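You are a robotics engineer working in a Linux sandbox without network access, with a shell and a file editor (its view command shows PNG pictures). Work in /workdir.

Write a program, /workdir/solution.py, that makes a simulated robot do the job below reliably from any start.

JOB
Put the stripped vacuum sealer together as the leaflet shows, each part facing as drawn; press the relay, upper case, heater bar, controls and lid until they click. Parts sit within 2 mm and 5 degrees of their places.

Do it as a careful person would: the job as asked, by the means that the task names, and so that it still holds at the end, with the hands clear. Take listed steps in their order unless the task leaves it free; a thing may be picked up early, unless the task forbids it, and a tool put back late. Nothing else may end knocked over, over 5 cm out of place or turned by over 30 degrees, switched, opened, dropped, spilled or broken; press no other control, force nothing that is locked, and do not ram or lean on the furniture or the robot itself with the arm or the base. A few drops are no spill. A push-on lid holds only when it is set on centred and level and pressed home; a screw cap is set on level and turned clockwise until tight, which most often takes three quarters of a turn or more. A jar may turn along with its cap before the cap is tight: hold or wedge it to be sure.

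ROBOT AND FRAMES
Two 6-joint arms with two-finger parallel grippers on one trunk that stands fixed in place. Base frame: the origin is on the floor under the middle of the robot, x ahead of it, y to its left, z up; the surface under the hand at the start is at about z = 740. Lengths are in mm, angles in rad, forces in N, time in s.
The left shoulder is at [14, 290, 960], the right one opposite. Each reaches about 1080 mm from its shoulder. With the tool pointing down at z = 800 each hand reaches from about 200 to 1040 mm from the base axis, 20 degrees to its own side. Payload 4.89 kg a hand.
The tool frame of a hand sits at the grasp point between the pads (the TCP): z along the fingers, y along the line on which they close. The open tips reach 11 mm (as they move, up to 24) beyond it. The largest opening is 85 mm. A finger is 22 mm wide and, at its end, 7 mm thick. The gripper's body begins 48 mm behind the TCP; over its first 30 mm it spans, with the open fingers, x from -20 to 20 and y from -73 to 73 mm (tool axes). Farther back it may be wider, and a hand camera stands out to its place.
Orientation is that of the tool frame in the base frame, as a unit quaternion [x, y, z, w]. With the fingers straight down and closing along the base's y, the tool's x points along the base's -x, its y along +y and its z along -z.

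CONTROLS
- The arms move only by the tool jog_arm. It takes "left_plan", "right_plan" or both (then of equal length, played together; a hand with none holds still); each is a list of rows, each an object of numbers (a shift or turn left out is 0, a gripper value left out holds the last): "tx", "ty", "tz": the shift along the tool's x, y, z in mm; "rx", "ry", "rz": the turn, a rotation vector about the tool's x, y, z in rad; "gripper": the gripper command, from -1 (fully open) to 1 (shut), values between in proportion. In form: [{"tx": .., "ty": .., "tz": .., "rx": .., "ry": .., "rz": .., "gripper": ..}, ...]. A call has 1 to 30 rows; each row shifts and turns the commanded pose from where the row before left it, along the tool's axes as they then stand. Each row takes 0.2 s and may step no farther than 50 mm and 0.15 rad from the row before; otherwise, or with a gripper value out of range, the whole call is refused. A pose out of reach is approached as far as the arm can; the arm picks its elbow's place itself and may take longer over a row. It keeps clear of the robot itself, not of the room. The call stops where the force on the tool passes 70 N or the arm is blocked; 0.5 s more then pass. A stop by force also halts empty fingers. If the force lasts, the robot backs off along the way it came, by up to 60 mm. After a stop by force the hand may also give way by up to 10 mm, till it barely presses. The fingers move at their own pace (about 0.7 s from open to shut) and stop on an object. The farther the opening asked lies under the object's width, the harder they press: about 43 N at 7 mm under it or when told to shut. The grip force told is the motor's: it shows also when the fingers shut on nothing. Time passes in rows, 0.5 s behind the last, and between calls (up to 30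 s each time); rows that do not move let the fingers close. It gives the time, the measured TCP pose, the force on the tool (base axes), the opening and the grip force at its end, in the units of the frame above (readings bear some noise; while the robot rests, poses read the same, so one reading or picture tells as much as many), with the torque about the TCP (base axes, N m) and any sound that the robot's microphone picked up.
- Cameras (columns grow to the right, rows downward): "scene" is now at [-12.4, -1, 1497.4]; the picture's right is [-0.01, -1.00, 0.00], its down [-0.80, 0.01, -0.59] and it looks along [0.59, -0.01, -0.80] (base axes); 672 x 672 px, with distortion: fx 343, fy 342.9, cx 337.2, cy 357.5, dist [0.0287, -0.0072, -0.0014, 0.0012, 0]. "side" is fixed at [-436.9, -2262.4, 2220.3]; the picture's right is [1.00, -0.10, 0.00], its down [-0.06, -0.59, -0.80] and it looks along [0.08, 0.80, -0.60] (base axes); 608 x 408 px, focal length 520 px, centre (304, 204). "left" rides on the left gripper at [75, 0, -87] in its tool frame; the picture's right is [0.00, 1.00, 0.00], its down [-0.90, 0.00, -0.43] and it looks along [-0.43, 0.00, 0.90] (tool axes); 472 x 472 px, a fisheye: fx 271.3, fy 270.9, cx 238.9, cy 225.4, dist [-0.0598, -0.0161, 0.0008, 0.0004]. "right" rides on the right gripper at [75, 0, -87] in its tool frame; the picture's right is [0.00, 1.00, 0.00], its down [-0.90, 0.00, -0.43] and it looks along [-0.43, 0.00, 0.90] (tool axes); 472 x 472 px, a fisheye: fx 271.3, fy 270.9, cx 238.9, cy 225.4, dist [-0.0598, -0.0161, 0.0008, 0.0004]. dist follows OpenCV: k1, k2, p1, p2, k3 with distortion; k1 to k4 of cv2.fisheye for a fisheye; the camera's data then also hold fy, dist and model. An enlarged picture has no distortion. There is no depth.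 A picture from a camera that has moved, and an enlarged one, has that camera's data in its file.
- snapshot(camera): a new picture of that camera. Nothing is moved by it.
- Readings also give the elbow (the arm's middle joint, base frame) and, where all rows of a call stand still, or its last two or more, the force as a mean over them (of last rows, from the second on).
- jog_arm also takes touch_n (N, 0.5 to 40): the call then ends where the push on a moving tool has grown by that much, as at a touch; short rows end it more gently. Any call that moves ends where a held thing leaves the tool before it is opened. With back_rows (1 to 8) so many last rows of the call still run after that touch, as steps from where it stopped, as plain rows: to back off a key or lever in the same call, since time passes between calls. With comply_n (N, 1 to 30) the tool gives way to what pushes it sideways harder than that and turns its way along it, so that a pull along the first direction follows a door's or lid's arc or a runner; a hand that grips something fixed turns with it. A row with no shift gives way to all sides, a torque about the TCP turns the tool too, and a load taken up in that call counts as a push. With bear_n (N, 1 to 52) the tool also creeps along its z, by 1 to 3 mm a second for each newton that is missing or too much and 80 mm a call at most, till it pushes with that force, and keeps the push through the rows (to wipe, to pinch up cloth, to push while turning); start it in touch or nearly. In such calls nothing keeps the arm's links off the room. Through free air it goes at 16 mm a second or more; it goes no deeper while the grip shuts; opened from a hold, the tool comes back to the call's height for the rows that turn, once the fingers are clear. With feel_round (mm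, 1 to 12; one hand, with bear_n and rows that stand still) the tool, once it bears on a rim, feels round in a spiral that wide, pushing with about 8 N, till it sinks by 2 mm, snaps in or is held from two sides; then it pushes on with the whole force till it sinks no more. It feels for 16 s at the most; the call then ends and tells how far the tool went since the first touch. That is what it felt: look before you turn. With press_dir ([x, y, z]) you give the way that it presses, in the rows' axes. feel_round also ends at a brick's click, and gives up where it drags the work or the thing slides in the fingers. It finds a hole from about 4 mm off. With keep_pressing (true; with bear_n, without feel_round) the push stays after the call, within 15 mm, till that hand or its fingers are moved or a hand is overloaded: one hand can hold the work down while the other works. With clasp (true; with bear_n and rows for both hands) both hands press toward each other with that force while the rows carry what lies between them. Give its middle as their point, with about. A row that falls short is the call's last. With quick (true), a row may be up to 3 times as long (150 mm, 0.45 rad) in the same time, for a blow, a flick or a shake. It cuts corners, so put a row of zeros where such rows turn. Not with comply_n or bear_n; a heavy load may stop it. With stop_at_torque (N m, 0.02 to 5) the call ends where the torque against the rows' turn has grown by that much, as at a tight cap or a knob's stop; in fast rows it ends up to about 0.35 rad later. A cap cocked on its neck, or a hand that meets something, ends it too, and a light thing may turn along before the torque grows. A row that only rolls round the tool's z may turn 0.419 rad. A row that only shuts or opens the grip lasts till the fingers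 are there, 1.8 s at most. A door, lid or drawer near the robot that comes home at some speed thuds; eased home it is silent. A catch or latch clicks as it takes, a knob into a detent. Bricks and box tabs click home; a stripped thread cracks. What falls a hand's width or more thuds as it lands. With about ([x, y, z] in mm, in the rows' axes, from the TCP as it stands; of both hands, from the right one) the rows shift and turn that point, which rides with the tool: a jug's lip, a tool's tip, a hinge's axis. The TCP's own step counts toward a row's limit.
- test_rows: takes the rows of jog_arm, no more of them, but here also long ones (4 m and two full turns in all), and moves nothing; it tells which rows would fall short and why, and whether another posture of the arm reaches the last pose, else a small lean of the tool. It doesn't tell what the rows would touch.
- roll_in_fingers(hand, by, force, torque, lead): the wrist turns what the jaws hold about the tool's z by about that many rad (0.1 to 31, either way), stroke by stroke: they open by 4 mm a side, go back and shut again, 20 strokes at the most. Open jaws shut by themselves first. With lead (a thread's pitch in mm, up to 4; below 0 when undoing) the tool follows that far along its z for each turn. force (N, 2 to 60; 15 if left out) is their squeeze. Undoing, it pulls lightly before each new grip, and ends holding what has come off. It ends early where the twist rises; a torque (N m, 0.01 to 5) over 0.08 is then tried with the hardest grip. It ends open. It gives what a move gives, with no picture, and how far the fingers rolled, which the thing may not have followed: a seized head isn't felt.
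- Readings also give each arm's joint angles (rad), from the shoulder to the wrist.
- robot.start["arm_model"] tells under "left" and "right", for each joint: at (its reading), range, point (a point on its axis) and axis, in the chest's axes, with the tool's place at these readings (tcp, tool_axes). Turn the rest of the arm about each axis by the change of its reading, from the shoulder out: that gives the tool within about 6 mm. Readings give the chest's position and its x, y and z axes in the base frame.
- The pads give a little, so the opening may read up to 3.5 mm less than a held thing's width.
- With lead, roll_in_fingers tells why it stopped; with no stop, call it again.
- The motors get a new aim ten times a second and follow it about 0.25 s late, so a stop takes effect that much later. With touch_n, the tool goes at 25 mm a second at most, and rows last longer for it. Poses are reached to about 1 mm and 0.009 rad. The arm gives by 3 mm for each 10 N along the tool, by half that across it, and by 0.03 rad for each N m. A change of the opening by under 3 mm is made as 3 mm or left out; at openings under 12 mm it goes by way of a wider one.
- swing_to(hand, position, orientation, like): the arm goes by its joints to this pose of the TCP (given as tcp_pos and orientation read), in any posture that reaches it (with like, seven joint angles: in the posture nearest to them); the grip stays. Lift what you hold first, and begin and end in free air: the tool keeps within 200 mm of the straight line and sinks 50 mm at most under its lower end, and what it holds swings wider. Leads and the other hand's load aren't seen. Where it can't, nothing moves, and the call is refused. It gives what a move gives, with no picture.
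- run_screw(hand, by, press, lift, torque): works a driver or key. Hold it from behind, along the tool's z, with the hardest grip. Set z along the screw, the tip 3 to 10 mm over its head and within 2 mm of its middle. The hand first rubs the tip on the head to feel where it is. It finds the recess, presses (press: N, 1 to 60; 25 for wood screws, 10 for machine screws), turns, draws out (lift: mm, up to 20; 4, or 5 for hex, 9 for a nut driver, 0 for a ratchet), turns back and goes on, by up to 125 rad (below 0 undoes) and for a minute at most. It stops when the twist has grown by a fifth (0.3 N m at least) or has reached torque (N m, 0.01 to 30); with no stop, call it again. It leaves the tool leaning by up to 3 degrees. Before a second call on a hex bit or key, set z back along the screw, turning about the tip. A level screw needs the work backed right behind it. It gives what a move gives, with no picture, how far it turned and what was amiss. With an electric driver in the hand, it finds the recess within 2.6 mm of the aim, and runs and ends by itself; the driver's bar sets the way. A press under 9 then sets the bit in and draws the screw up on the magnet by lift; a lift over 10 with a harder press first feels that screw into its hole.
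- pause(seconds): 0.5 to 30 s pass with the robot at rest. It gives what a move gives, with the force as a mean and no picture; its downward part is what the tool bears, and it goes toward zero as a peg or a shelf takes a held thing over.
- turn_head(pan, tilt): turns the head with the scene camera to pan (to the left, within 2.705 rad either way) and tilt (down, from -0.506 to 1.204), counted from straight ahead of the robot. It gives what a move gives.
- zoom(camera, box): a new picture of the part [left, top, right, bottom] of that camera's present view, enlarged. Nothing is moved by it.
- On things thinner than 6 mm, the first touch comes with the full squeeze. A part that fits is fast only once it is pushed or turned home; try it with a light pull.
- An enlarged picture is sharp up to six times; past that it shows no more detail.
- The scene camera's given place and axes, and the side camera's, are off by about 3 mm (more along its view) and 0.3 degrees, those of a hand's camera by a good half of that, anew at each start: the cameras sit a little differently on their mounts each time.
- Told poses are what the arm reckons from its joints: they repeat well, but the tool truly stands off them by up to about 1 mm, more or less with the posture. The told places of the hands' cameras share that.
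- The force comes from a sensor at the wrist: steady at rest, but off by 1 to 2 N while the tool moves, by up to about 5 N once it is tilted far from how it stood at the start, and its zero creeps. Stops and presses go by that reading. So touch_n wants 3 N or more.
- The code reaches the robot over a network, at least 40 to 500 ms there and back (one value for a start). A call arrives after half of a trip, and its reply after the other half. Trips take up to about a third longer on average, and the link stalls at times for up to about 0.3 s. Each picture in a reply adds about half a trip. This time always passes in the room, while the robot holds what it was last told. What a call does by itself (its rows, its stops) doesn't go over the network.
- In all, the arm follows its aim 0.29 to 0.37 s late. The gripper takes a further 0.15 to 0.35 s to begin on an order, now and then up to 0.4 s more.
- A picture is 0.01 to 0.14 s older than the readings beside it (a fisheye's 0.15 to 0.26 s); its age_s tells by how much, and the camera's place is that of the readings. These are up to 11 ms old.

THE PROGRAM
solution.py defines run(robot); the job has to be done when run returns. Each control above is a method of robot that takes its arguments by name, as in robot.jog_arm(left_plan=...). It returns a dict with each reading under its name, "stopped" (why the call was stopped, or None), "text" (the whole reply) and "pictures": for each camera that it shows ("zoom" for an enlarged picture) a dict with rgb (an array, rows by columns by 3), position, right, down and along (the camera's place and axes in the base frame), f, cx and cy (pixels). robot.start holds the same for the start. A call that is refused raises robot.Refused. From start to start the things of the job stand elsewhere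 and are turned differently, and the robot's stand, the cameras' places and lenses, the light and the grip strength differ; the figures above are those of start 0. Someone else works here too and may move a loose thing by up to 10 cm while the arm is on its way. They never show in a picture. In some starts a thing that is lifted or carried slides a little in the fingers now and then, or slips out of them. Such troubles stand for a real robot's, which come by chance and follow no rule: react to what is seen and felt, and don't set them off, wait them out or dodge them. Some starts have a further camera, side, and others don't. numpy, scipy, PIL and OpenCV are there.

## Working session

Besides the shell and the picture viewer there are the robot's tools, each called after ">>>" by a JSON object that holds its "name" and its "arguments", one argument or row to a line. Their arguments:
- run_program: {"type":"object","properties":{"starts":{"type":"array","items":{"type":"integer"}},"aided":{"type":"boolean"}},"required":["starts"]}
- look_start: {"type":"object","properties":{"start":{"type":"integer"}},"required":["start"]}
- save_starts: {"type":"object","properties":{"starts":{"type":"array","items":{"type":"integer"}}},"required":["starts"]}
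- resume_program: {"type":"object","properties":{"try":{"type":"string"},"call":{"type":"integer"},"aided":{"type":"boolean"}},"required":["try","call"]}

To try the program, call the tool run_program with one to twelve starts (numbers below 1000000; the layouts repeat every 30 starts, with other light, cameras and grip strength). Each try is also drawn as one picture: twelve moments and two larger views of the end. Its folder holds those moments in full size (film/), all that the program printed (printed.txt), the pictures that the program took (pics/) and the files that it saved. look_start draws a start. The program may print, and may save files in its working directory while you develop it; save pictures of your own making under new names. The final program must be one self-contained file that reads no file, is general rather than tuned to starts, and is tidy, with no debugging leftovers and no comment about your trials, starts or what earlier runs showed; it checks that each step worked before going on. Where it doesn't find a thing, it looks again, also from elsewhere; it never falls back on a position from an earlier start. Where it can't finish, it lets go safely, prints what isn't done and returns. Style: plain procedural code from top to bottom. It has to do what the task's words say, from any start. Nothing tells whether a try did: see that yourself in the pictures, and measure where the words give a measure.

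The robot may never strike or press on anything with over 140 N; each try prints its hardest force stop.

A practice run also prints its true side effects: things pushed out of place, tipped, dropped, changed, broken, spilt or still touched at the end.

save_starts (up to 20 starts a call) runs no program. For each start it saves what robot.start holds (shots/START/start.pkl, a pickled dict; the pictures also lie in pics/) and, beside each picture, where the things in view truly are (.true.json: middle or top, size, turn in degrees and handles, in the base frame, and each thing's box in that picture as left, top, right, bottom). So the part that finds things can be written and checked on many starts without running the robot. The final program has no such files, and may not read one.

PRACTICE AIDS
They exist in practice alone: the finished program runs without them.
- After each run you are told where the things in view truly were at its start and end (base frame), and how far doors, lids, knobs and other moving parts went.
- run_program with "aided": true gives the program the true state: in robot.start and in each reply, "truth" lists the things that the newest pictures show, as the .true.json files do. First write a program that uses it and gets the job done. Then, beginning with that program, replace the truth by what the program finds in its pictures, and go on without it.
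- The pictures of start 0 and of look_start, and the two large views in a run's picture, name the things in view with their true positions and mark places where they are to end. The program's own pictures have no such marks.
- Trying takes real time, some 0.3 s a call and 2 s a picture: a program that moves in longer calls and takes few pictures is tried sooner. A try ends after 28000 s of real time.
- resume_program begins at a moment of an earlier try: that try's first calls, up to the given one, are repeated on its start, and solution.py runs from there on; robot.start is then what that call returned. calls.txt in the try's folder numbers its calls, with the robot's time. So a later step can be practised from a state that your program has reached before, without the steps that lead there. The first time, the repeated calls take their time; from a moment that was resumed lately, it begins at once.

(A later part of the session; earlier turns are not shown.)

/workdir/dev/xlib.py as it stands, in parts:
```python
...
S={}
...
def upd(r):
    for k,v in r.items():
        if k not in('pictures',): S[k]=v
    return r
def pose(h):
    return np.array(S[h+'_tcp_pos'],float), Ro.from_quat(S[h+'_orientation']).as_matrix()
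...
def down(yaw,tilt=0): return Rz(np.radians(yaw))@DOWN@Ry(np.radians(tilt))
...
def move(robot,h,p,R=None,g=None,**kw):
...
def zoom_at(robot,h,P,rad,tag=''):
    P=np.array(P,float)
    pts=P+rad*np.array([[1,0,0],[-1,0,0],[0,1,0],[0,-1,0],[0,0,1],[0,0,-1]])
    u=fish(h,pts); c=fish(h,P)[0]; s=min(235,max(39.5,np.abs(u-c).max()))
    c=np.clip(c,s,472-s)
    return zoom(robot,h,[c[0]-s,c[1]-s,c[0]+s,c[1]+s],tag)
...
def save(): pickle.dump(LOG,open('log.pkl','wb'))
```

```bash
cd /workdir; ls runs/003_start0 runs/003_start0/pics | head -50; grep -v "^       \|^left\|^chest" runs/003_start0/printed.txt | cut -c1-330 | head -75
```

```text
runs/003_start0:
calls.txt
film
film.png
log.pkl
pics
printed.txt
solution.py

runs/003_start0/pics:
000_left.json
000_left.png
000_right.json
000_right.png
000_scene.json
000_scene.png
000_side.json
000_side.png
013_right.json
013_right.png
020_zoom.json
020_zoom.png
028_zoom.json
028_zoom.png
035_zoom.json
035_zoom.png
043_zoom.json
043_zoom.png
044_zoom.json
044_zoom.png
051_zoom.json
051_zoom.png
052_zoom.json
052_zoom.png
060_zoom.json
060_zoom.png
061_zoom.json
061_zoom.png
/workdir/runs/003_start0 ['.link', 'solution.py', 'printed.txt', 'pics'] True
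move right [ 400. -260.  860.] err [ 0.5  0.2 -0.1] [0.11 0.02 0.04] F [0.8, 0.2, -0.3] w 85.2 0.1 stop None t 2.2
move right [ 400. -260.  860.] err [-0.1  0.1  0.1] [0.11 0.02 0.04] F [1.0, -0.2, -0.3] w 85.2 0.0 stop None t 3.3
move right [ 400. -260.  860.] err [0. 0. 0.] [0.11 0.02 0.04] F [0.8, 0.2, -0.4] w 85.2 0.1 stop None t 4.5
move right [ 400. -260.  860.] err [0.  0.  0.1] [-0.47  0.03  0.04] F [0.7, -0.3, -0.3] w 85.2 0.0 stop None t 5.6
move right [ 400.3 -260.   860. ] err [-0.3  0.1  0.1] [0.11 0.02 0.04] F [0.8, -0.4, -0.2] w 85.2 0.1 stop None t 6.7
move right [ 400.6 -260.   860. ] err [0.3 0.2 0. ] [0.   0.   0.04] F [0.4, -0.1, 0.0] w 85.2 0.1 stop None t 7.9
move right [ 400.9 -260.   860. ] err [0.  0.2 0. ] [0.   0.   0.04] F [0.7, 0.3, 0.0] w 85.2 0.1 stop None t 9.0
move right [ 400.6 -260.   860. ] err [ 0.3 -0.8  0. ] [0.11 0.02 0.04] F [0.8, 0.1, 0.6] w 85.2 0.1 stop None t 10.2
move right [ 400.3 -260.   860. ] err [-0.3  0.  -0.1] [ 0.    0.   -0.55] F [0.7, -0.2, 0.3] w 85.2 0.1 stop None t 11.3
move right [ 400. -260.  860.] err [0. 0. 0.] [0.   0.   0.04] F [1.2, -0.4, 0.1] w 85.2 0.3 stop None t 12.5
real 3.446991443634033
taken dict_keys(['stopped', 'text', 'taken', 'truth', 'pictures']) {'position': array([ 330.5, -285.7,  948.1]), 'right': array([-0.34,  0.94,  0.  ]), 'down': array([0.85, 0.31, 0.43]), 'along': array([ 0.4 ,  0.15, -0.9 ]), 'f': 271.3, 'cx': 238.9, 'cy': 225.4, 'fy': 270.9, 'dist': array([-0.06, -0.02,  0.  ,  0.  ]), 'model':
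grip right -1 w 85.2 0.0 t 14.0
move right [ 400. -260.  790.] err [-0.3 -0.1 -0.1] [ 0.   -0.23  0.23] F [0.5, -0.2, -0.3] w 85.2 0.1 stop None t 15.6
move right [ 400. -260.  745.] err [0.4 0.1 5.9] [ 0.    0.23 -0.11] F [0.4, -0.3, 0.6] w 85.2 0.4 stop stopped in row 15 (right hand): the force on the tool changed by as much as was asked; the commanded pose now lies on the row's line, as far along as the tool got t 19.4
t: 19.4
right_tcp_pos: [400.4, -259.9, 750.9]
right_orientation: [0.001, 1.0, 0.0, -0.002]
right_contact_force: [0.4, -0.3, 0.6]
right_wrist_torque: [0.06, 0.02, 0.03]
right_width: 85.2
right_gripper_force: 0.4
right_joint angles: [0.075, 0.307, 0.0, 2.513, 2.819, 1.571, 0.077]
right_elbow: [187.8, -402.9, 1365.1]
right joints allow a turn about the tool's z of: [2.967, -3.142]
head pan, tilt: [-0.014, 0.935]
stopped in row 15 (right hand): the force on the tool changed by as much as was asked; the commanded pose now lies on the row's line, as far along as the tool got
[ 400.4 -259.9  751. ] [0.3, -0.7, 0.5]
move right [ 400. -260.  800.] err [-0.8  0.1 -0.7] [ 0.    0.11 -0.11] F [1.0, -0.1, -0.2] w 85.2 0.0 stop None t 22.0
{'position': array([ 325.6, -259.8,  887.4]), 'right': array([0., 1., 0.]), 'down': array([ 0.9 , -0.  ,  0.43]), 'along': array([ 0.43, -0.  , -0.9 ]), 'f': 110.0, 'cx': 235.8, 'cy': 235.8, 'age_s': 0.169, 'tag': 'fing-1', 'box': [60, 116, 416, 472], 'hand': 'right', 'tcp': array([ 399.2, -259.9,  799.3]), 'R': array([[-1.,  0.
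grip right -0.5 w 64.5 0.0 t 24.0
move right [ 400. -260.  790.] err [ 0.2  0.  -0.1] [ 0.   -0.34 -0.11] F [0.4, -0.1, 0.3] w 64.5 0.2 stop None t 25.1
move right [ 400. -260.  745.] err [ 0.8  0.2 12.8] [ 0.   -0.34 -0.11] F [0.9, 0.0, 0.2] w 64.5 0.0 stop stopped in row 13 (right hand): the force on the tool changed by as much as was asked; the commanded pose now lies on the row's line, as far along as the tool got t 28.5
[ 400.6 -259.8  757.8] [0.2, -0.2, -0.3]
move right [ 400. -260.  800.] err [-0.2 -0.6  0. ] [ 0.    0.   -0.23] F [0.7, 0.5, -0.5] w 64.5 0.0 stop None t 31.1
{'position': array([ 325.3, -260.6,  887.7]), 'right': array([0., 1., 0.]), 'down': array([ 0.9 , -0.  ,  0.43]), 'along': array([ 0.43, -0.  , -0.9 ]), 'f': 110.0, 'cx': 235.8, 'cy': 235.8, 'age_s': 0.176, 'tag': 'fing-0.5', 'box': [60, 116, 416, 472], 'hand': 'right', 'tcp': array([ 399.8, -260.6,  800. ]), 'R': array([[-1.,  
grip right 0 w 42.5 0.0 t 33.2
move right [ 400. -260.  790.] err [-0.6  0.1  0. ] [ 0.   -0.11 -0.23] F [0.6, -0.5, 0.4] w 42.5 0.0 stop None t 34.3
move right [ 400. -260.  745.] err [ 0.8  0.2 17.2] [ 0.   -0.11  0.34] F [1.4, 0.1, 0.5] w 42.5 0.0 stop stopped in row 12 (right hand): the force on the tool changed by as much as was asked; the commanded pose now lies on the row's line, as far along as the tool got t 37.6
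[ 400.8 -259.9  762.2] [1.4, 0.1, 0.1]
move right [ 400. -260.  800.] err [-0.6  0.  -0.8] [ 0.11  0.34 -0.23] F [1.1, -0.1, -0.6] w 42.5 0.1 stop None t 40.0
{'position': array([ 326. , -259.9,  887.9]), 'right': array([0., 1., 0.]), 'down': array([ 0.91, -0.  ,  0.42]), 'along': array([ 0.42,  0.  , -0.91]), 'f': 110.0, 'cx': 235.8, 'cy': 235.8, 'age_s': 0.176, 'tag': 'fing0', 'box': [60, 116, 416, 472], 'hand': 'right', 'tcp': array([ 399.4, -260. ,  799.2]), 'R': array([[-1.  ,  0
grip right 0.5 w 21.1 0.0 t 42.0
move right [ 400. -260.  790.] err [-0.3  0.2  0.7] [ 0.   -0.11 -0.23] F [1.5, 0.3, 0.1] w 21.1 0.0 stop None t 43.1
move right [ 400. -260.  745.] err [ 0.   0.3 18.9] [0.   0.   0.34] F [0.8, 0.1, 0.6] w 21.1 0.0 stop stopped in row 12 (right hand): the force on the tool changed by as much as was asked; the commanded pose now lies on the row's line, as far along as the tool got t 46.2
[ 400.  -259.7  763.9] [0.9, -0.1, 0.1]
move right [ 400. -260.  800.] err [-0.2 -0.4  0.1] [ 0.11 -0.11 -0.23] F [0.4, 0.3, -0.5] w 21.1 0.1 stop None t 48.6
{'position': array([ 325.9, -260.7,  887.9]), 'right': array([0., 1., 0.]), 'down': array([ 0.9 , -0.  ,  0.43]), 'along': array([ 0.43, -0.  , -0.9 ]), 'f': 110.0, 'cx': 235.8, 'cy': 235.8, 'age_s': 0.177, 'tag': 'fing0.5', 'box': [60, 116, 416, 472], 'hand': 'right', 'tcp': array([ 399.8, -260.4,  800.1]), 'R': array([[-1.,  0
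grip right 0.75 w 10.5 0.1 t 51.0
move right [ 400. -260.  790.] err [ 0.1  0.5 -0.1] [ 0.    0.   -0.23] F [0.9, -0.2, 0.1] w 10.5 0.0 stop None t 52.1
move right [ 400. -260.  745.] err [ 0.1  0.4 19.3] [0.   0.   0.34] F [1.5, 0.1, 0.1] w 10.5 0.1 stop stopped in row 11 (right hand): the force on the tool changed by as much as was asked; the commanded pose now lies on the row's line, as far along as the tool got t 55.1
[ 400.  -259.6  764.3] [1.1, 0.2, 0.1]
move right [ 400. -260.  800.] err [ 0.  -0.2 -0.5] [ 0.11  0.   -0.23] F [0.4, -0.1, -0.5] w 10.5 0.2 stop None t 57.5
{'position': array([ 325.8, -260.2,  887.6]), 'right': array([0., 1., 0.]), 'down': array([ 0.9 , -0.  ,  0.43]), 'along': array([ 0.43, -0.  , -0.9 ]), 'f': 110.0, 'cx': 235.8, 'cy': 235.8, 'age_s': 0.191, 'tag': 'fing0.75', 'box': [60, 116, 416, 472], 'hand': 'right', 'tcp': array([ 400. , -260.2,  799.5]), 'R': array([[-1.,  
grip right 1 w 0.0 32.1 t 59.8
move right [ 400. -260.  790.] err [0.3 0.  0.3] [0.   0.11 0.34] F [1.2, 0.0, -0.4] w 0.0 31.6 stop None t 61.0
move right [ 400. -260.  745.] err [ 0.5  0.2 18.9] [0.   0.11 0.34] F [1.4, 0.5, 1.1] w 0.0 31.8 stop stopped in row 12 (right hand): the force on the tool changed by as much as was asked; the commanded pose now lies on the row's line, as far along as the tool got t 64.1
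[ 400.4 -259.8  763.9] [0.6, -0.2, 0.4]
move right [ 400. -260.  800.] err [-0.9 -0.2 -0.3] [ 0.   -0.34 -0.34] F [0.8, 0.0, 0.0] w 0.0 31.8 stop None t 66.5
{'position': array([ 324.9, -260. ,  887.1]), 'right': array([0.01, 1.  , 0.  ]), 'down': array([ 0.9 , -0.01,  0.44]), 'along': array([ 0.44, -0.  , -0.9 ]), 'f': 110.0, 'cx': 235.8, 'cy': 235.8, 'age_s': 0.191, 'tag': 'fing1', 'box': [60, 116, 416, 472], 'hand': 'right', 'tcp': array([ 399.1, -260.2,  799.7]), 'R': array([[-1.
real 24.412503242492676
```

```bash
cd /workdir && cat > dev/e2.py <<'EOF'
def run(robot):
    upd(robot.start)
    h='right'
    move(robot,h,[500,-260,860],down(0))
    p0,R0=pose(h)
    def t(rows,**kw):
        pa,Ra=pose(h)
        upd(robot.jog_arm(right_plan=rows,**kw))
        p,R=pose(h)
        print(rows if len(rows)<3 else (len(rows),rows[0]),'d',Ra.T@(p-pa),'tot',R0.T@(p-p0),'rot mrad',1000*Ro.from_matrix(R0.T@R).as_rotvec())
    for i in range(3): t([{}])
    for i in range(14): t([dict(tx=0.2)])
    for d in (0.6,0.8,1.1,1.3,1.5,1.7,2.2,2.6,3.3,-0.6,-1.3,-1.7,-2.2,-2.6,-3.3,-5.4): t([dict(ty=d)])
    for i in range(3): t([dict(tz=10,tx=0.1)]*3)
    for i in range(3): t([dict(tz=-10,tx=0.1)]*3)
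    for i in range(8): t([dict(rz=0.002)])
    for d in (0.012,0.016,0.024,-0.014,-0.03): t([dict(rz=d)])
    for d in (0.1,0.2,0.3,0.4,-0.5,-0.3): t([dict(tx=4),dict(tx=-4+d)])
    for d in (0.002,0.004,-0.006): t([dict(rz=0.04),dict(rz=-0.04+d)])
    t([dict(tz=1)]*10,touch_n=5)
    t([dict(tz=-0.5)]*20)
    print(S['t'])
EOF
cat dev/xlib.py dev/e2.py > solution.py
cat > dev/mont.py <<'EOF'
import sys,pickle,cv2,numpy as np
def mont(ims,cols,path,scale=1,labels=None):
    ims=[cv2.resize(i,None,fx=scale,fy=scale,interpolation=cv2.INTER_AREA) if scale!=1 else i.copy() for i in ims]
    H=max(i.shape[0] for i in ims);W=max(i.shape[1] for i in ims)
    ims=[cv2.copyMakeBorder(i,0,H-i.shape[0],0,W-i.shape[1],cv2.BORDER_CONSTANT) for i in ims]
    if labels:
        for i,l in zip(ims,labels): cv2.putText(i,str(l),(4,14),0,0.45,(255,255,0),1,cv2.LINE_AA)
    while len(ims)%cols: ims.append(np.zeros_like(ims[0]))
    g=np.vstack([np.hstack(ims[i:i+cols]) for i in range(0,len(ims),cols)])
    cv2.imwrite(path,g[...,::-1])
if __name__=='__main__':
    L=pickle.load(open(sys.argv[1],'rb'))
    sel=[(i,p) for i,p in enumerate(L) if any(p['tag'].startswith(t) for t in sys.argv[2].split(','))]
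    g=float(sys.argv[5]) if len(sys.argv)>5 else 1
    mont([(255*(p['rgb']/255.)**g).astype(np.uint8) for i,p in sel],int(sys.argv[3]),'/workdir/pics/m.png',float(sys.argv[4]),[f"{i} {p['tag']}" for i,p in sel])
EOF
python3 dev/mont.py runs/003_start0/log.pkl fing 3 0.8
```

```text
(no output)
```

>>> {"name": "run_program", "arguments": {
  "starts": [0]
}}

```text
start 0: the program ran to its end; ended at 84 s after 64 calls; force stops 0; side effects: none; picture: runs/004_start0/film.png
truly, at the start (base frame, mm): lower case middle [542.0, -50.0, 754.0], turned -173.0 degrees; transformer middle [463.0, -365.0, 759.0], turned -179.0 degrees; small pump middle [618.0, -453.0, 757.0], turned -41.0 degrees; air valve middle [508.0, -288.0, 757.0], turned -26.0 degrees; air filter middle [579.0, -276.0, 750.0], turned 5.0 degrees; air pipe middle [823.0, -459.0, 748.0], turned 33.0 degrees; control board middle [760.0, -324.0, 748.0], turned -89.0 degrees; drip tray middle [644.0, 440.0, 747.0], turned 27.0 degrees; oblong gasket middle [779.0, 247.0, 746.0], turned 173.0 degrees; relay middle [700.0, -324.0, 747.0], turned 82.0 degrees; upper case middle [796.0, -44.0, 766.0], turned -89.0 degrees; heater bar middle [632.0, 316.0, 746.0], turned -6.0 degrees; lid catch middle [665.0, -286.0, 746.0], turned 93.0 degrees; lid catch middle [745.0, -414.0, 746.0], turned 51.0 degrees; green key top middle [894.0, -340.0, 747.0], turned 78.0 degrees; orange key top middle [886.0, -403.0, 747.0], turned 154.0 degrees
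truly, at the end (base frame, mm): lower case middle [542.0, -50.0, 754.0], turned -173.0 degrees; transformer middle [463.0, -365.0, 759.0], turned -179.0 degrees; small pump middle [618.0, -453.0, 757.0], turned -41.0 degrees; air valve middle [508.0, -288.0, 757.0], turned -26.0 degrees; air filter middle [579.0, -276.0, 750.0], turned 5.0 degrees; air pipe middle [823.0, -459.0, 748.0], turned 33.0 degrees; control board middle [760.0, -324.0, 748.0], turned -89.0 degrees; drip tray middle [644.0, 440.0, 747.0], turned 27.0 degrees; oblong gasket middle [779.0, 247.0, 746.0], turned 173.0 degrees; relay middle [700.0, -324.0, 747.0], turned 82.0 degrees; upper case middle [796.0, -44.0, 766.0], turned -89.0 degrees; heater bar middle [632.0, 316.0, 746.0], turned -6.0 degrees; lid catch middle [665.0, -286.0, 746.0], turned 93.0 degrees; lid catch middle [745.0, -414.0, 746.0], turned 51.0 degrees; green key top middle [894.0, -340.0, 747.0], turned 78.0 degrees; orange key top middle [886.0, -403.0, 747.0], turned 154.0 degrees
.32 -2.22 90.11] rot mrad [-2. -0. -0.]
(3, {'tz': -10, 'tx': 0.1}) d [  0.76   0.1  -29.9 ] tot [ 4.08 -2.18 60.21] rot mrad [-2. -2.  0.]
(3, {'tz': -10, 'tx': 0.1}) d [  0.6  -0.1 -29.5] tot [ 4.74 -2.34 30.71] rot mrad [-2. -2.  0.]
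(3, {'tz': -10, 'tx': 0.1}) d [  0.1   0.2 -30.5] tot [ 4.9  -2.2   0.21] rot mrad [-2. -2.  0.]
[{'rz': 0.002}] d [-0.1  0.  -0.1] tot [ 4.8  -2.2   0.11] rot mrad [-2. -2.  0.]
[{'rz': 0.002}] d [0. 0. 0.] tot [ 4.8  -2.2   0.11] rot mrad [-2. -2.  0.]
[{'rz': 0.002}] d [0. 0. 0.] tot [ 4.8  -2.2   0.11] rot mrad [-2.01 -1.99  8.  ]
[{'rz': 0.002}] d [0. 0. 0.] tot [ 4.8  -2.2   0.11] rot mrad [-2.01 -1.99  8.  ]
[{'rz': 0.002}] d [0. 0. 0.] tot [ 4.8  -2.2   0.11] rot mrad [-2.01 -1.99  8.  ]
[{'rz': 0.002}] d [0. 0. 0.] tot [ 4.8  -2.2   0.11] rot mrad [-2.01 -1.99  8.  ]
[{'rz': 0.002}] d [0. 0. 0.] tot [ 4.8  -2.2   0.11] rot mrad [-2.01 -1.99  8.  ]
[{'rz': 0.002}] d [0. 0. 0.] tot [ 4.8  -2.2   0.11] rot mrad [-2.02 -1.98 18.  ]
[{'rz': 0.012}] d [0. 0. 0.] tot [ 4.8  -2.2   0.11] rot mrad [-2.03 -1.97 26.  ]
[{'rz': 0.016}] d [0. 0. 0.] tot [ 4.8  -2.2   0.11] rot mrad [-2.04 -1.96 43.99]
[{'rz': 0.024}] d [0. 0. 0.] tot [ 4.8  -2.2   0.11] rot mrad [-2.07 -1.93 70.04]
[{'rz': -0.014}] d [0. 0. 0.] tot [ 4.8  -2.2   0.11] rot mrad [-2.05 -1.95 51.99]
[{'rz': -0.03}] d [0. 0. 0.] tot [ 4.8  -2.2   0.11] rot mrad [-2.03 -1.97 26.  ]
[{'tx': 4}, {'tx': -3.9}] d [ 0.4  -0.11  0.  ] tot [ 5.2  -2.3   0.11] rot mrad [-2.03  0.03 26.  ]
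[{'tx': 4}, {'tx': -3.8}] d [-0.3   0.01  0.1 ] tot [ 4.9  -2.3   0.21] rot mrad [-2.03  0.03 26.  ]
[{'tx': 4}, {'tx': -3.7}] d [ 0.49 -0.21  0.1 ] tot [ 5.4  -2.5   0.32] rot mrad [-2.03 -1.97 26.  ]
[{'tx': 4}, {'tx': -3.6}] d [ 0.6   0.08 -0.1 ] tot [ 6.   -2.4   0.22] rot mrad [-2.03 -1.97 26.  ]
[{'tx': 4}, {'tx': -4.5}] d [-0.8  -0.18  0.3 ] tot [ 5.2  -2.6   0.52] rot mrad [-2.03  0.03 26.  ]
[{'tx': 4}, {'tx': -4.3}] d [-0.47  1.11 -0.2 ] tot [ 4.7  -1.5   0.31] rot mrad [-2.03  0.03 26.  ]
[{'rz': 0.04}, {'rz': -0.038}] d [0. 0. 0.] tot [ 4.7  -1.5   0.31] rot mrad [-2.03 -1.97 26.  ]
[{'rz': 0.04}, {'rz': -0.036000000000000004}] d [0. 0. 0.] tot [ 4.7  -1.5   0.31] rot mrad [-2.03 -1.97 30.  ]
[{'rz': 0.04}, {'rz': -0.046}] d [0. 0. 0.] tot [ 4.7  -1.5   0.31] rot mrad [-2.02  0.02 22.  ]
(10, {'tz': 1}) d [-0.22  0.   10.2 ] tot [ 4.48 -1.48 10.51] rot mrad [-2.02  0.02 22.  ]
(20, {'tz': -0.5}) d [  0.3   -0.71 -10.1 ] tot [ 4.8  -2.2   0.41] rot mrad [-2.02  0.02 22.  ]
83.8
```

View /workdir/pics/m.png

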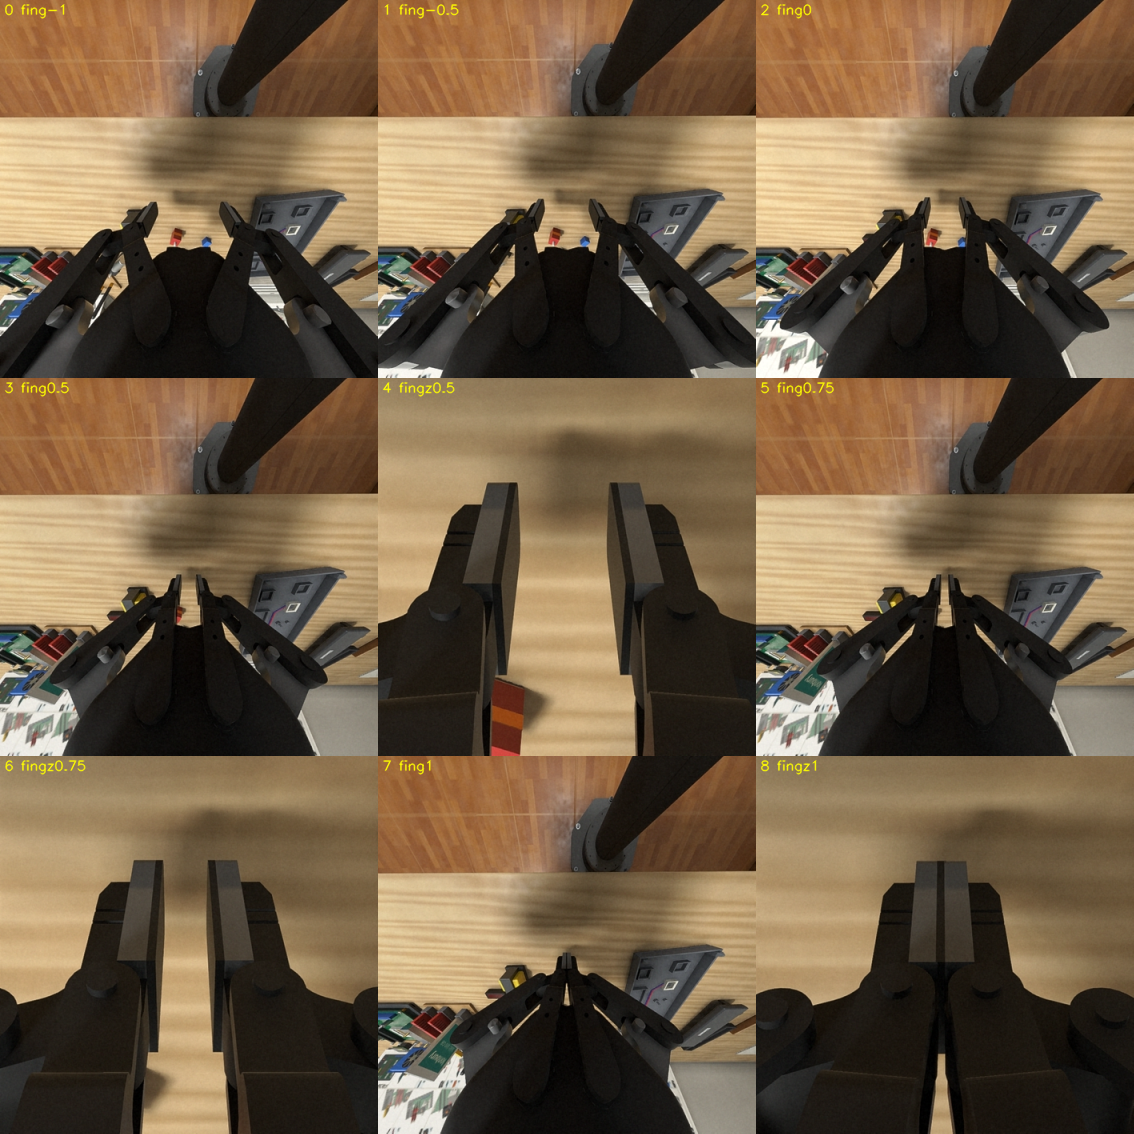

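```bash
cd /workdir; head -42 runs/004_start0/printed.txt | cut -c1-140; python3 - <<'EOF'
import pickle
L=pickle.load(open('/workdir/runs/003_start0/log.pkl','rb'))
for p in L: print(p['tag'],p['box'],p['f'],p['cx'],p['cy'],p['along'],p['width'])
EOF
```

```text
move right [ 500. -260.  860.] err [0.2 0.2 0.7] [-0.11  0.11  0.  ] F [1.0, -0.1, 0.5] w 85.2 0.0 stop None t 1.9
[{}] d [-0.2 -0.1 -0. ] tot [-0.2 -0.1 -0. ] rot mrad [-2. -2.  0.]
[{}] d [0. 0. 0.] tot [-0.2 -0.1 -0. ] rot mrad [-2. -2.  0.]
[{}] d [0. 0. 0.] tot [-0.2 -0.1 -0. ] rot mrad [-2. -2.  0.]
[{'tx': 0.2}] d [0. 0. 0.] tot [-0.2 -0.1 -0. ] rot mrad [-2. -2.  0.]
[{'tx': 0.2}] d [0. 0. 0.] tot [-0.2 -0.1 -0. ] rot mrad [-2. -2.  0.]
[{'tx': 0.2}] d [1.  0.1 0.1] tot [0.8 0.  0.1] rot mrad [-2. -2.  0.]
[{'tx': 0.2}] d [-0.1  0.   0. ] tot [0.7 0.  0.1] rot mrad [-2. -2.  0.]
[{'tx': 0.2}] d [0. 0. 0.] tot [0.7 0.  0.1] rot mrad [-2. -2.  0.]
[{'tx': 0.2}] d [0. 0. 0.] tot [0.7 0.  0.1] rot mrad [-2. -2.  0.]
[{'tx': 0.2}] d [0. 0. 0.] tot [0.7 0.  0.1] rot mrad [-2. -2.  0.]
[{'tx': 0.2}] d [1.2 0.  0.2] tot [1.9 0.  0.3] rot mrad [-2. -2.  0.]
[{'tx': 0.2}] d [0. 0. 0.] tot [1.9 0.  0.3] rot mrad [-2. -2.  0.]
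[{'tx': 0.2}] d [-0.1  0.   0. ] tot [1.8 0.  0.3] rot mrad [-2. -2.  0.]
[{'tx': 0.2}] d [0.1 0.  0. ] tot [1.9 0.  0.3] rot mrad [-2. -2.  0.]
[{'tx': 0.2}] d [-0.1  0.   0. ] tot [1.8 0.  0.3] rot mrad [-2. -2.  0.]
[{'tx': 0.2}] d [ 0.9  0.  -0.4] tot [ 2.7  -0.   -0.09] rot mrad [-2. -2.  0.]
[{'tx': 0.2}] d [ 0.1  0.  -0.1] tot [ 2.8  -0.   -0.19] rot mrad [-2. -2.  0.]
[{'ty': 0.6}] d [0. 0. 0.] tot [ 2.8  -0.   -0.19] rot mrad [-2. -2.  0.]
[{'ty': 0.8}] d [0.1 1.2 0.1] tot [ 2.9  1.2 -0.1] rot mrad [-2. -2.  0.]
[{'ty': 1.1}] d [0.1 0.9 0.3] tot [3.  2.1 0.2] rot mrad [-2. -2.  0.]
[{'ty': 1.3}] d [-0.1  1.7 -0.3] tot [ 2.9  3.8 -0.1] rot mrad [-2. -2.  0.]
[{'ty': 1.5}] d [0.  1.1 0. ] tot [ 2.9  4.9 -0.1] rot mrad [-2. -2.  0.]
[{'ty': 1.7}] d [0. 2. 0.] tot [ 2.9   6.9  -0.11] rot mrad [-2. -2.  0.]
[{'ty': 2.2}] d [-0.1  2.   0.1] tot [ 2.8   8.9  -0.01] rot mrad [-2. -2.  0.]
[{'ty': 2.6}] d [-0.1  3.   0. ] tot [ 2.7  11.9  -0.02] rot mrad [-2. -2.  0.]
[{'ty': 3.3}] d [0.1 3.  0. ] tot [ 2.8  14.9  -0.02] rot mrad [-2. -2.  0.]
[{'ty': -0.6}] d [ 0.  -0.1  0. ] tot [ 2.8  14.8  -0.02] rot mrad [-2. -2.  0.]
[{'ty': -1.3}] d [ 0.  -2.1 -0.1] tot [ 2.8  12.7  -0.12] rot mrad [-2. -2.  0.]
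[{'ty': -1.7}] d [-0.1 -1.1  0.3] tot [ 2.7  11.6   0.18] rot mrad [-2. -2.  0.]
[{'ty': -2.2}] d [ 0.2 -2.  -0.1] tot [2.9  9.6  0.09] rot mrad [-2. -2.  0.]
[{'ty': -2.6}] d [ 0.2 -2.8  0. ] tot [3.1  6.8  0.09] rot mrad [-2. -2.  0.]
[{'ty': -3.3}] d [ 0.  -3.2  0.1] tot [3.1 3.6 0.2] rot mrad [-2. -2.  0.]
[{'ty': -5.4}] d [-0.1 -6.  -0.2] tot [ 3.   -2.4   0.01] rot mrad [-2. -2.  0.]
(3, {'tz': 10, 'tx': 0.1}) d [-0.1  0.1 30. ] tot [ 2.84 -2.24 30.01] rot mrad [-2. -0. -0.]
(3, {'tz': 10, 'tx': 0.1}) d [ 0.84  0.   30.1 ] tot [ 3.68 -2.18 60.11] rot mrad [-2. -0. -0.]
(3, {'tz': 10, 'tx': 0.1}) d [-0.36 -0.1  30.  ] tot [ 3.32 -2.22 90.11] rot mrad [-2. -0. -0.]
(3, {'tz': -10, 'tx': 0.1}) d [  0.76   0.1  -29.9 ] tot [ 4.08 -2.18 60.21] rot mrad [-2. -2.  0.]
(3, {'tz': -10, 'tx': 0.1}) d [  0.6  -0.1 -29.5] tot [ 4.74 -2.34 30.71] rot mrad [-2. -2.  0.]
(3, {'tz': -10, 'tx': 0.1}) d [  0.1   0.2 -30.5] tot [ 4.9  -2.2   0.21] rot mrad [-2. -2.  0.]
[{'rz': 0.002}] d [-0.1  0.  -0.1] tot [ 4.8  -2.2   0.11] rot mrad [-2. -2.  0.]
[{'rz': 0.002}] d [0. 0. 0.] tot [ 4.8  -2.2   0.11] rot mrad [-2. -2.  0.]
fing-1 [60, 116, 416, 472] 110.0 235.8 235.8 [ 4.265e-01 -5.000e-04 -9.045e-01] 85.2
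fing-0.5 [60, 116, 416, 472] 110.0 235.8 235.8 [ 0.4311 -0.     -0.9023] 64.5
fing0 [60, 116, 416, 472] 110.0 235.8 235.8 [ 4.229e-01  1.000e-04 -9.062e-01] 42.5
fing0.5 [60, 116, 416, 472] 110.0 235.8 235.8 [ 4.298e-01 -3.000e-04 -9.029e-01] 21.1
fingz0.5 [160, 200, 320, 360] 688.8 232.2 70.3 [ 4.296e-01 -5.000e-04 -9.030e-01] 21.1
fing0.75 [60, 116, 416, 472] 110.0 235.8 235.8 [ 4.276e-01 -4.000e-04 -9.039e-01] 10.5
fingz0.75 [160, 200, 320, 360] 688.8 232.2 70.3 [ 4.274e-01 -4.000e-04 -9.040e-01] 10.5
fing1 [60, 116, 416, 472] 110.0 235.8 235.8 [ 0.4352 -0.0012 -0.9004] 0.0
fingz1 [160, 200, 320, 360] 688.8 232.2 70.3 [ 0.4349 -0.0012 -0.9005] 0.0
```

```bash
cd /workdir; python3 - <<'EOF'
import json,numpy as np
def hit(f,u,v,z):
    c=json.load(open(f)); d=np.array(c['along'])+np.array(c['right'])*(u-c['cx'])/c['f']+np.array(c['down'])*(v-c['cy'])/c['f']
    p=np.array(c['position']); return (p+d*(z-p[2])/d[2]).round(1)
f='runs/002_start0/pics/009_zoom.json'
for n,u,v in [('knob',138,322),('blue',140,440),('disp',482,453),('filter',225,383),('green',231,62)]: print(n,hit(f,u,v,747))
print(hit('runs/002_start0/pics/011_zoom.json',578,350,758))
f='runs/002_start0/pics/003_zoom.json'
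print('leaflet foot',hit(f,75,527,740),hit(f,577,521,740))
print('case',hit(f,127,508,792),hit(f,475,501,792))
for z in (950,1000,1050): print(hit(f,48,118,z),hit(f,609,111,z))
EOF
cat > dev/e3.py <<'EOF'
def view(robot,h,P,yaw,rad,tag,ang=30,dist=190,tilt=0):
    R=down(yaw,tilt); a=np.radians(ang)
    q=np.array([75,0,-88.])+dist*np.array([-np.sin(a),0,np.cos(a)])
    p=np.array(P,float)-R@q
    move(robot,h,p,R)
    upd(robot.pause(seconds=0.5))
    return zoom_at(robot,h,P,rad,tag)
def turn(robot,h,yaw):
    p,R=pose(h); y0=np.degrees(np.arctan2(-R[1,0],-R[0,0]))
    for y in np.linspace(y0,yaw,int(abs(yaw-y0)//100)+2)[1:]: move(robot,h,p,down(y))
def run(robot):
    upd(robot.start)
    h='right'
    move(robot,'left',[500,450,1000],down(0))
    P=dict(transformer=([463,-365,759],42),valve=([508,-288,757],27),blue=([527,-222,747],20),display=([518,-432,747],33),filter=([579,-276,750],20),pump=([618,-453,757],55),knob=([635,-238,747],20),catchA=([665,-286,746],20),relay=([700,-324,747],20),catchB=([745,-414,746],20),board=([760,-324,748],60),pipe=([823,-459,748],45),green=([894,-340,747],20))
    for k,yaw in enumerate((-135,-45,45,135)):
        turn(robot,h,yaw)
        for n,(p,r) in list(P.items())[::(1 if k%2==0 else -1)]:
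            if n in('pipe','green') and abs(yaw)>90: continue
            view(robot,h,p,yaw+8,r,n,ang=37 if r<35 else 27,dist=215 if r<35 else 205)
    c=np.array([542,-50,745.]); ax=np.array([np.cos(np.radians(-173)),np.sin(np.radians(-173)),0])
    move(robot,h,[600,-200,900])
    for yaw in (135,45,-45,-135):
        turn(robot,h,yaw)
        view(robot,h,c,yaw,160,'lower',ang=18,dist=330)
        for s in (-90,0,90): view(robot,h,c+s*ax,yaw,80,'lower',ang=20,dist=215)
    turn(robot,h,0)
    c=np.array([796,-44,775.]); ax=np.array([0,1.,0])
    for yaw in (-60,0,60):
        move(robot,h,[700,-44,930],down(yaw))
        view(robot,h,c,yaw,160,'upper',ang=22,dist=330)
        for s in (-95,0,95): view(robot,h,c+s*ax,yaw,80,'upper',ang=22,dist=215)
    move(robot,h,[550,-400,1000],down(0))
    h='left'
    Q=dict(tray=([644,440,747],27,80),heater=([632,316,746],-6,85),gasket=([779,247,746],173,85),lid=([690,158,755],-3,90))
    for k,yaw in enumerate((-120,-30,60,130)):
        turn(robot,h,yaw)
        for n,(p,a,e) in Q.items():
            ax=np.array([np.cos(np.radians(a)),np.sin(np.radians(a)),0])
            if n in('gasket','lid') and abs(yaw)>90:
                view(robot,h,p-e*ax*np.sign(ax[0]),yaw,55,n,ang=30,dist=215); continue
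            for s in (-e,e): view(robot,h,p+s*ax,yaw,55 if n=='lid' else 35,n,ang=33,dist=215)
        move(robot,h,[600,350,900])
    save()
EOF
cat dev/xlib.py dev/e3.py > solution.py
```

```text
knob [ 638.7 -230.8  747. ]
blue [ 541.2 -217.8  747. ]
disp [ 528.2 -429.   747. ]
filter [ 586.  -279.2  747. ]
green [ 901.9 -341.1  747. ]
[668.8 154.  758. ]
leaflet foot [893.6 147.3 740. ] [ 895.4 -276.5  740. ]
case [853.7  97.4 792. ] [ 858.4 -179.8  792. ]
[1159.1  164.5  950. ] [1164.7 -305.1  950. ]
[1052.1  149.4 1000. ] [1057.2 -277.3 1000. ]
[ 945.1  134.3 1050. ] [ 949.7 -249.5 1050. ]
```

```bash
cd /workdir; sed -i 's/blue=(\[527,-222,747\]/blue=([535,-215,747]/; s/display=(\[518,-432,747\]/display=([522,-426,747]/; s/knob=(\[635,-238,747\]/knob=([632,-228,747]/; s/lid=(\[690,158,755\]/lid=([662,156,755]/' dev/e3.py; cat dev/xlib.py dev/e3.py > solution.py
```

```text
(no output)
```

>>> {"name": "run_program", "arguments": {
  "starts": [0],
  "aided": true
}}

```text
start 0: the program ran to its end; ended at 416 s after 338 calls; force stops 0; side effects: none; picture: runs/005_start0/film.png
truly, at the start (base frame, mm): lower case middle [542.0, -50.0, 754.0], turned -173.0 degrees; transformer middle [463.0, -365.0, 759.0], turned -179.0 degrees; small pump middle [618.0, -453.0, 757.0], turned -41.0 degrees; air valve middle [508.0, -288.0, 757.0], turned -26.0 degrees; air filter middle [579.0, -276.0, 750.0], turned 5.0 degrees; air pipe middle [823.0, -459.0, 748.0], turned 33.0 degrees; control board middle [760.0, -324.0, 748.0], turned -89.0 degrees; drip tray middle [644.0, 440.0, 747.0], turned 27.0 degrees; oblong gasket middle [779.0, 247.0, 746.0], turned 173.0 degrees; relay middle [700.0, -324.0, 747.0], turned 82.0 degrees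; upper case middle [796.0, -44.0, 766.0], turned -89.0 degrees; heater bar middle [632.0, 316.0, 746.0], turned -6.0 degrees; lid catch middle [665.0, -286.0, 746.0], turned 93.0 degrees; lid catch middle [745.0, -414.0, 746.0], turned 51.0 degrees; green key top middle [894.0, -340.0, 747.0], turned 78.0 degrees; orange key top middle [886.0, -403.0, 747.0], turned 154.0 degrees
truly, at the end (base frame, mm): lower case middle [542.0, -50.0, 754.0], turned -173.0 degrees; transformer middle [463.0, -365.0, 759.0], turned -179.0 degrees; small pump middle [618.0, -453.0, 757.0], turned -41.0 degrees; air valve middle [508.0, -288.0, 757.0], turned -26.0 degrees; air filter middle [579.0, -276.0, 750.0], turned 5.0 degrees; air pipe middle [823.0, -459.0, 748.0], turned 33.0 degrees; control board middle [760.0, -324.0, 748.0], turned -89.0 degrees; drip tray middle [644.0, 440.0, 747.0], turned 27.0 degrees; oblong gasket middle [779.0, 247.0, 746.0], turned 173.0 degrees; relay middle [700.0, -324.0, 747.0], turned 82.0 degrees; upper case middle [796.0, -44.0, 766.0], turned -89.0 degrees; heater bar middle [632.0, 316.0, 746.0], turned -6.0 degrees; lid catch middle [665.0, -286.0, 746.0], turned 93.0 degrees; lid catch middle [745.0, -414.0, 746.0], turned 51.0 degrees; green key top middle [894.0, -340.0, 747.0], turned 78.0 degrees; orange key top middle [886.0, -403.0, 747.0], turned 154.0 degrees
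8, -1.5, 0.7] w 85.2 0.1 stop None t 351.0
move left [715.42 172.34 847.31] err [ 0.18 -1.14  0.69] [-0.08  0.14 -0.02] F [1.1, -0.2, -0.6] w 85.2 0.0 stop None t 354.6
move left [600. 350. 900.] err [ 0.5  0.  -0.2] [-0.17 -0.19  0.  ] F [1.2, -0.4, -0.8] w 85.2 0.1 stop None t 358.2
move left [600.5 350.  899.8] err [ 0.3 -0.1  0.4] [ 0.1   0.06 -0.1 ] F [1.2, -0.6, -0.6] w 85.2 0.0 stop None t 361.6
move left [551.67 367.22 839.31] err [0.03 1.08 0.29] [ 0.06 -0.1  -0.16] F [1.1, -0.8, -0.3] w 85.2 0.0 stop None t 362.9
move left [694.23 439.86 839.31] err [-0.33 -0.06 -0.71] [-0.02  0.26 -0.16] F [0.4, -0.8, 0.1] w 85.2 0.1 stop None t 366.4
move left [526.42 288.43 838.31] err [ 1.08 -0.43  0.39] [ 0.21 -0.14  0.26] F [1.3, -0.5, -0.2] w 85.2 0.1 stop None t 370.2
move left [695.49 270.66 838.31] err [ 0.41  0.44 -0.41] [-0.26 -0.02 -0.25] F [0.7, -0.5, -0.4] w 85.2 0.0 stop None t 373.7
move left [842.32 200.18 838.31] err [-0.02 -0.28 -0.31] [0.08 0.31 0.16] F [0.7, -0.5, 0.0] w 85.2 0.0 stop None t 377.1
move left [673.58 220.9  838.31] err [ 0.02  0.4  -0.51] [ 0.16 -0.04  0.16] F [0.3, 0.5, 0.4] w 85.2 0.0 stop None t 380.6
move left [551.07 124.25 847.31] err [-0.07 -0.35 -0.31] [ 0.13 -0.45 -0.16] F [1.0, 0.1, 0.0] w 85.2 0.1 stop None t 384.0
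move left [730.83 114.83 847.31] err [ 0.07  0.07 -1.11] [ 0.14  0.21 -0.16] F [0.5, 0.0, -0.8] w 85.2 0.0 stop None t 387.4
move left [600. 350. 900.] err [-0.9 -0.6  0.5] [-0.16  0.04 -0.  ] F [1.0, -0.6, 0.2] w 85.2 0.1 stop None t 391.4
move left [599.1 349.4 900.5] err [ 0.2 -0.4 -0.2] [0.05 0.1  0.2 ] F [1.1, -0.9, 0.0] w 85.2 0.0 stop None t 394.1
move left [599.78 371.43 839.31] err [-0.78  0.17  0.39] [0.05 0.1  0.1 ] F [1.3, -0.3, 0.4] w 85.2 0.0 stop None t 395.5
move left [742.34 444.07 839.31] err [ 0.66  0.23 -0.41] [-0.1   0.05  0.1 ] F [1.0, -1.2, 0.5] w 85.2 0.1 stop None t 398.9
move left [574.53 292.64 838.31] err [-0.13  0.86  0.69] [ 0.11 -0.3   0.1 ] F [1.2, -0.5, -0.4] w 85.2 0.1 stop None t 402.7
move left [743.59 274.87 838.31] err [-0.49 -1.57 -0.91] [ 0.1   0.21 -0.41] F [0.8, -0.7, 0.2] w 85.2 0.0 stop None t 406.1
move left [715.52 232.46 844.2 ] err [-0.12 -0.16  0.3 ] [ 0.1  -0.05  0.2 ] F [1.3, 0.0, -0.7] w 85.2 0.1 stop None t 409.2
move left [593.01 135.81 853.2 ] err [ 0.19  0.19 -0.2 ] [ 0.21 -0.1   0.2 ] F [1.7, -1.0, -0.9] w 85.2 0.0 stop None t 412.6
move left [600. 350. 900.] err [ 0.6  0.2 -1. ] [-0.15 -0.06  0.  ] F [-0.2, -1.4, -1.1] w 85.2 0.1 stop None t 416.2
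```

```bash
cd /workdir; d=$(ls -d runs/* | tail -1); echo $d; grep -v "stop None" $d/printed.txt | head; python3 dev/mont.py $d/log.pkl transformer,valve,pump 4 0.85 0.7
```

```text
runs/005_start0
```

View /workdir/pics/m.png

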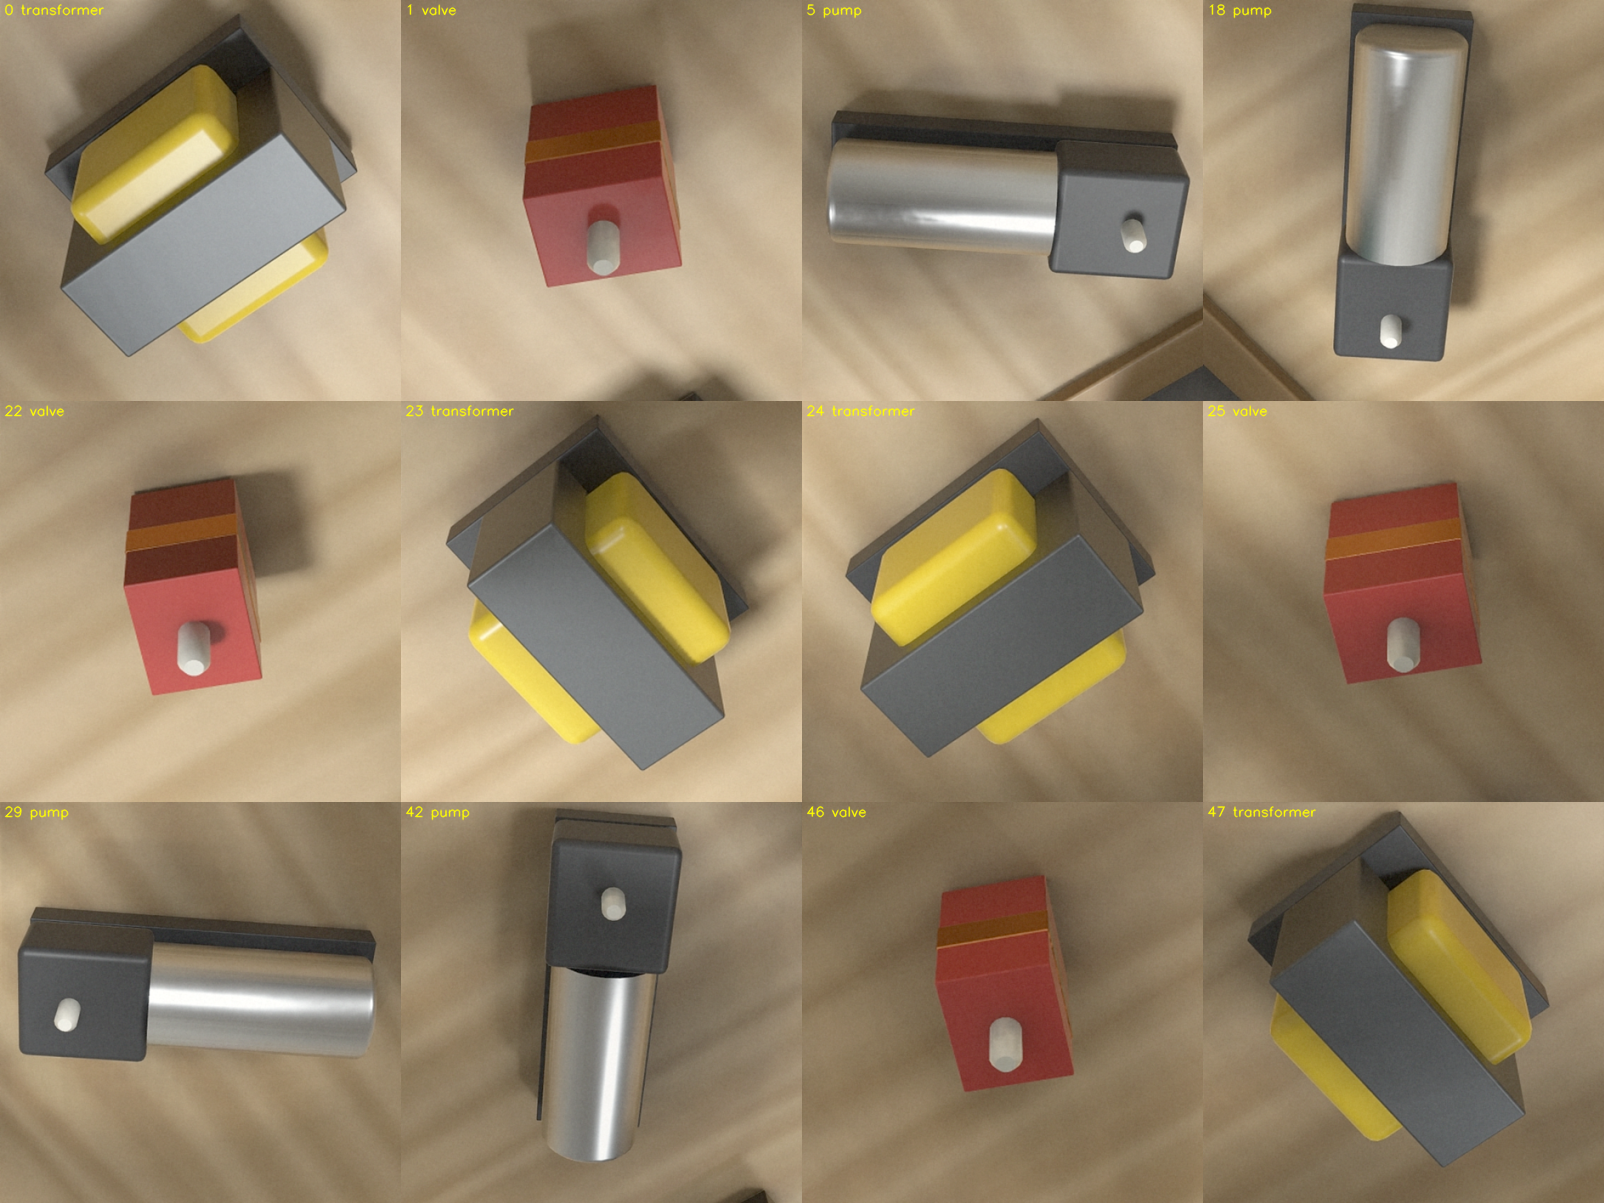

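```bash
cd /workdir; python3 dev/mont.py runs/005_start0/log.pkl blue,display,filter,knob,catchA,relay,catchB 7 0.5 0.7; cp pics/m.png pics/m1.png; python3 dev/mont.py runs/005_start0/log.pkl board,pipe,green 4 0.8 0.7
```

```text
(no output)
```

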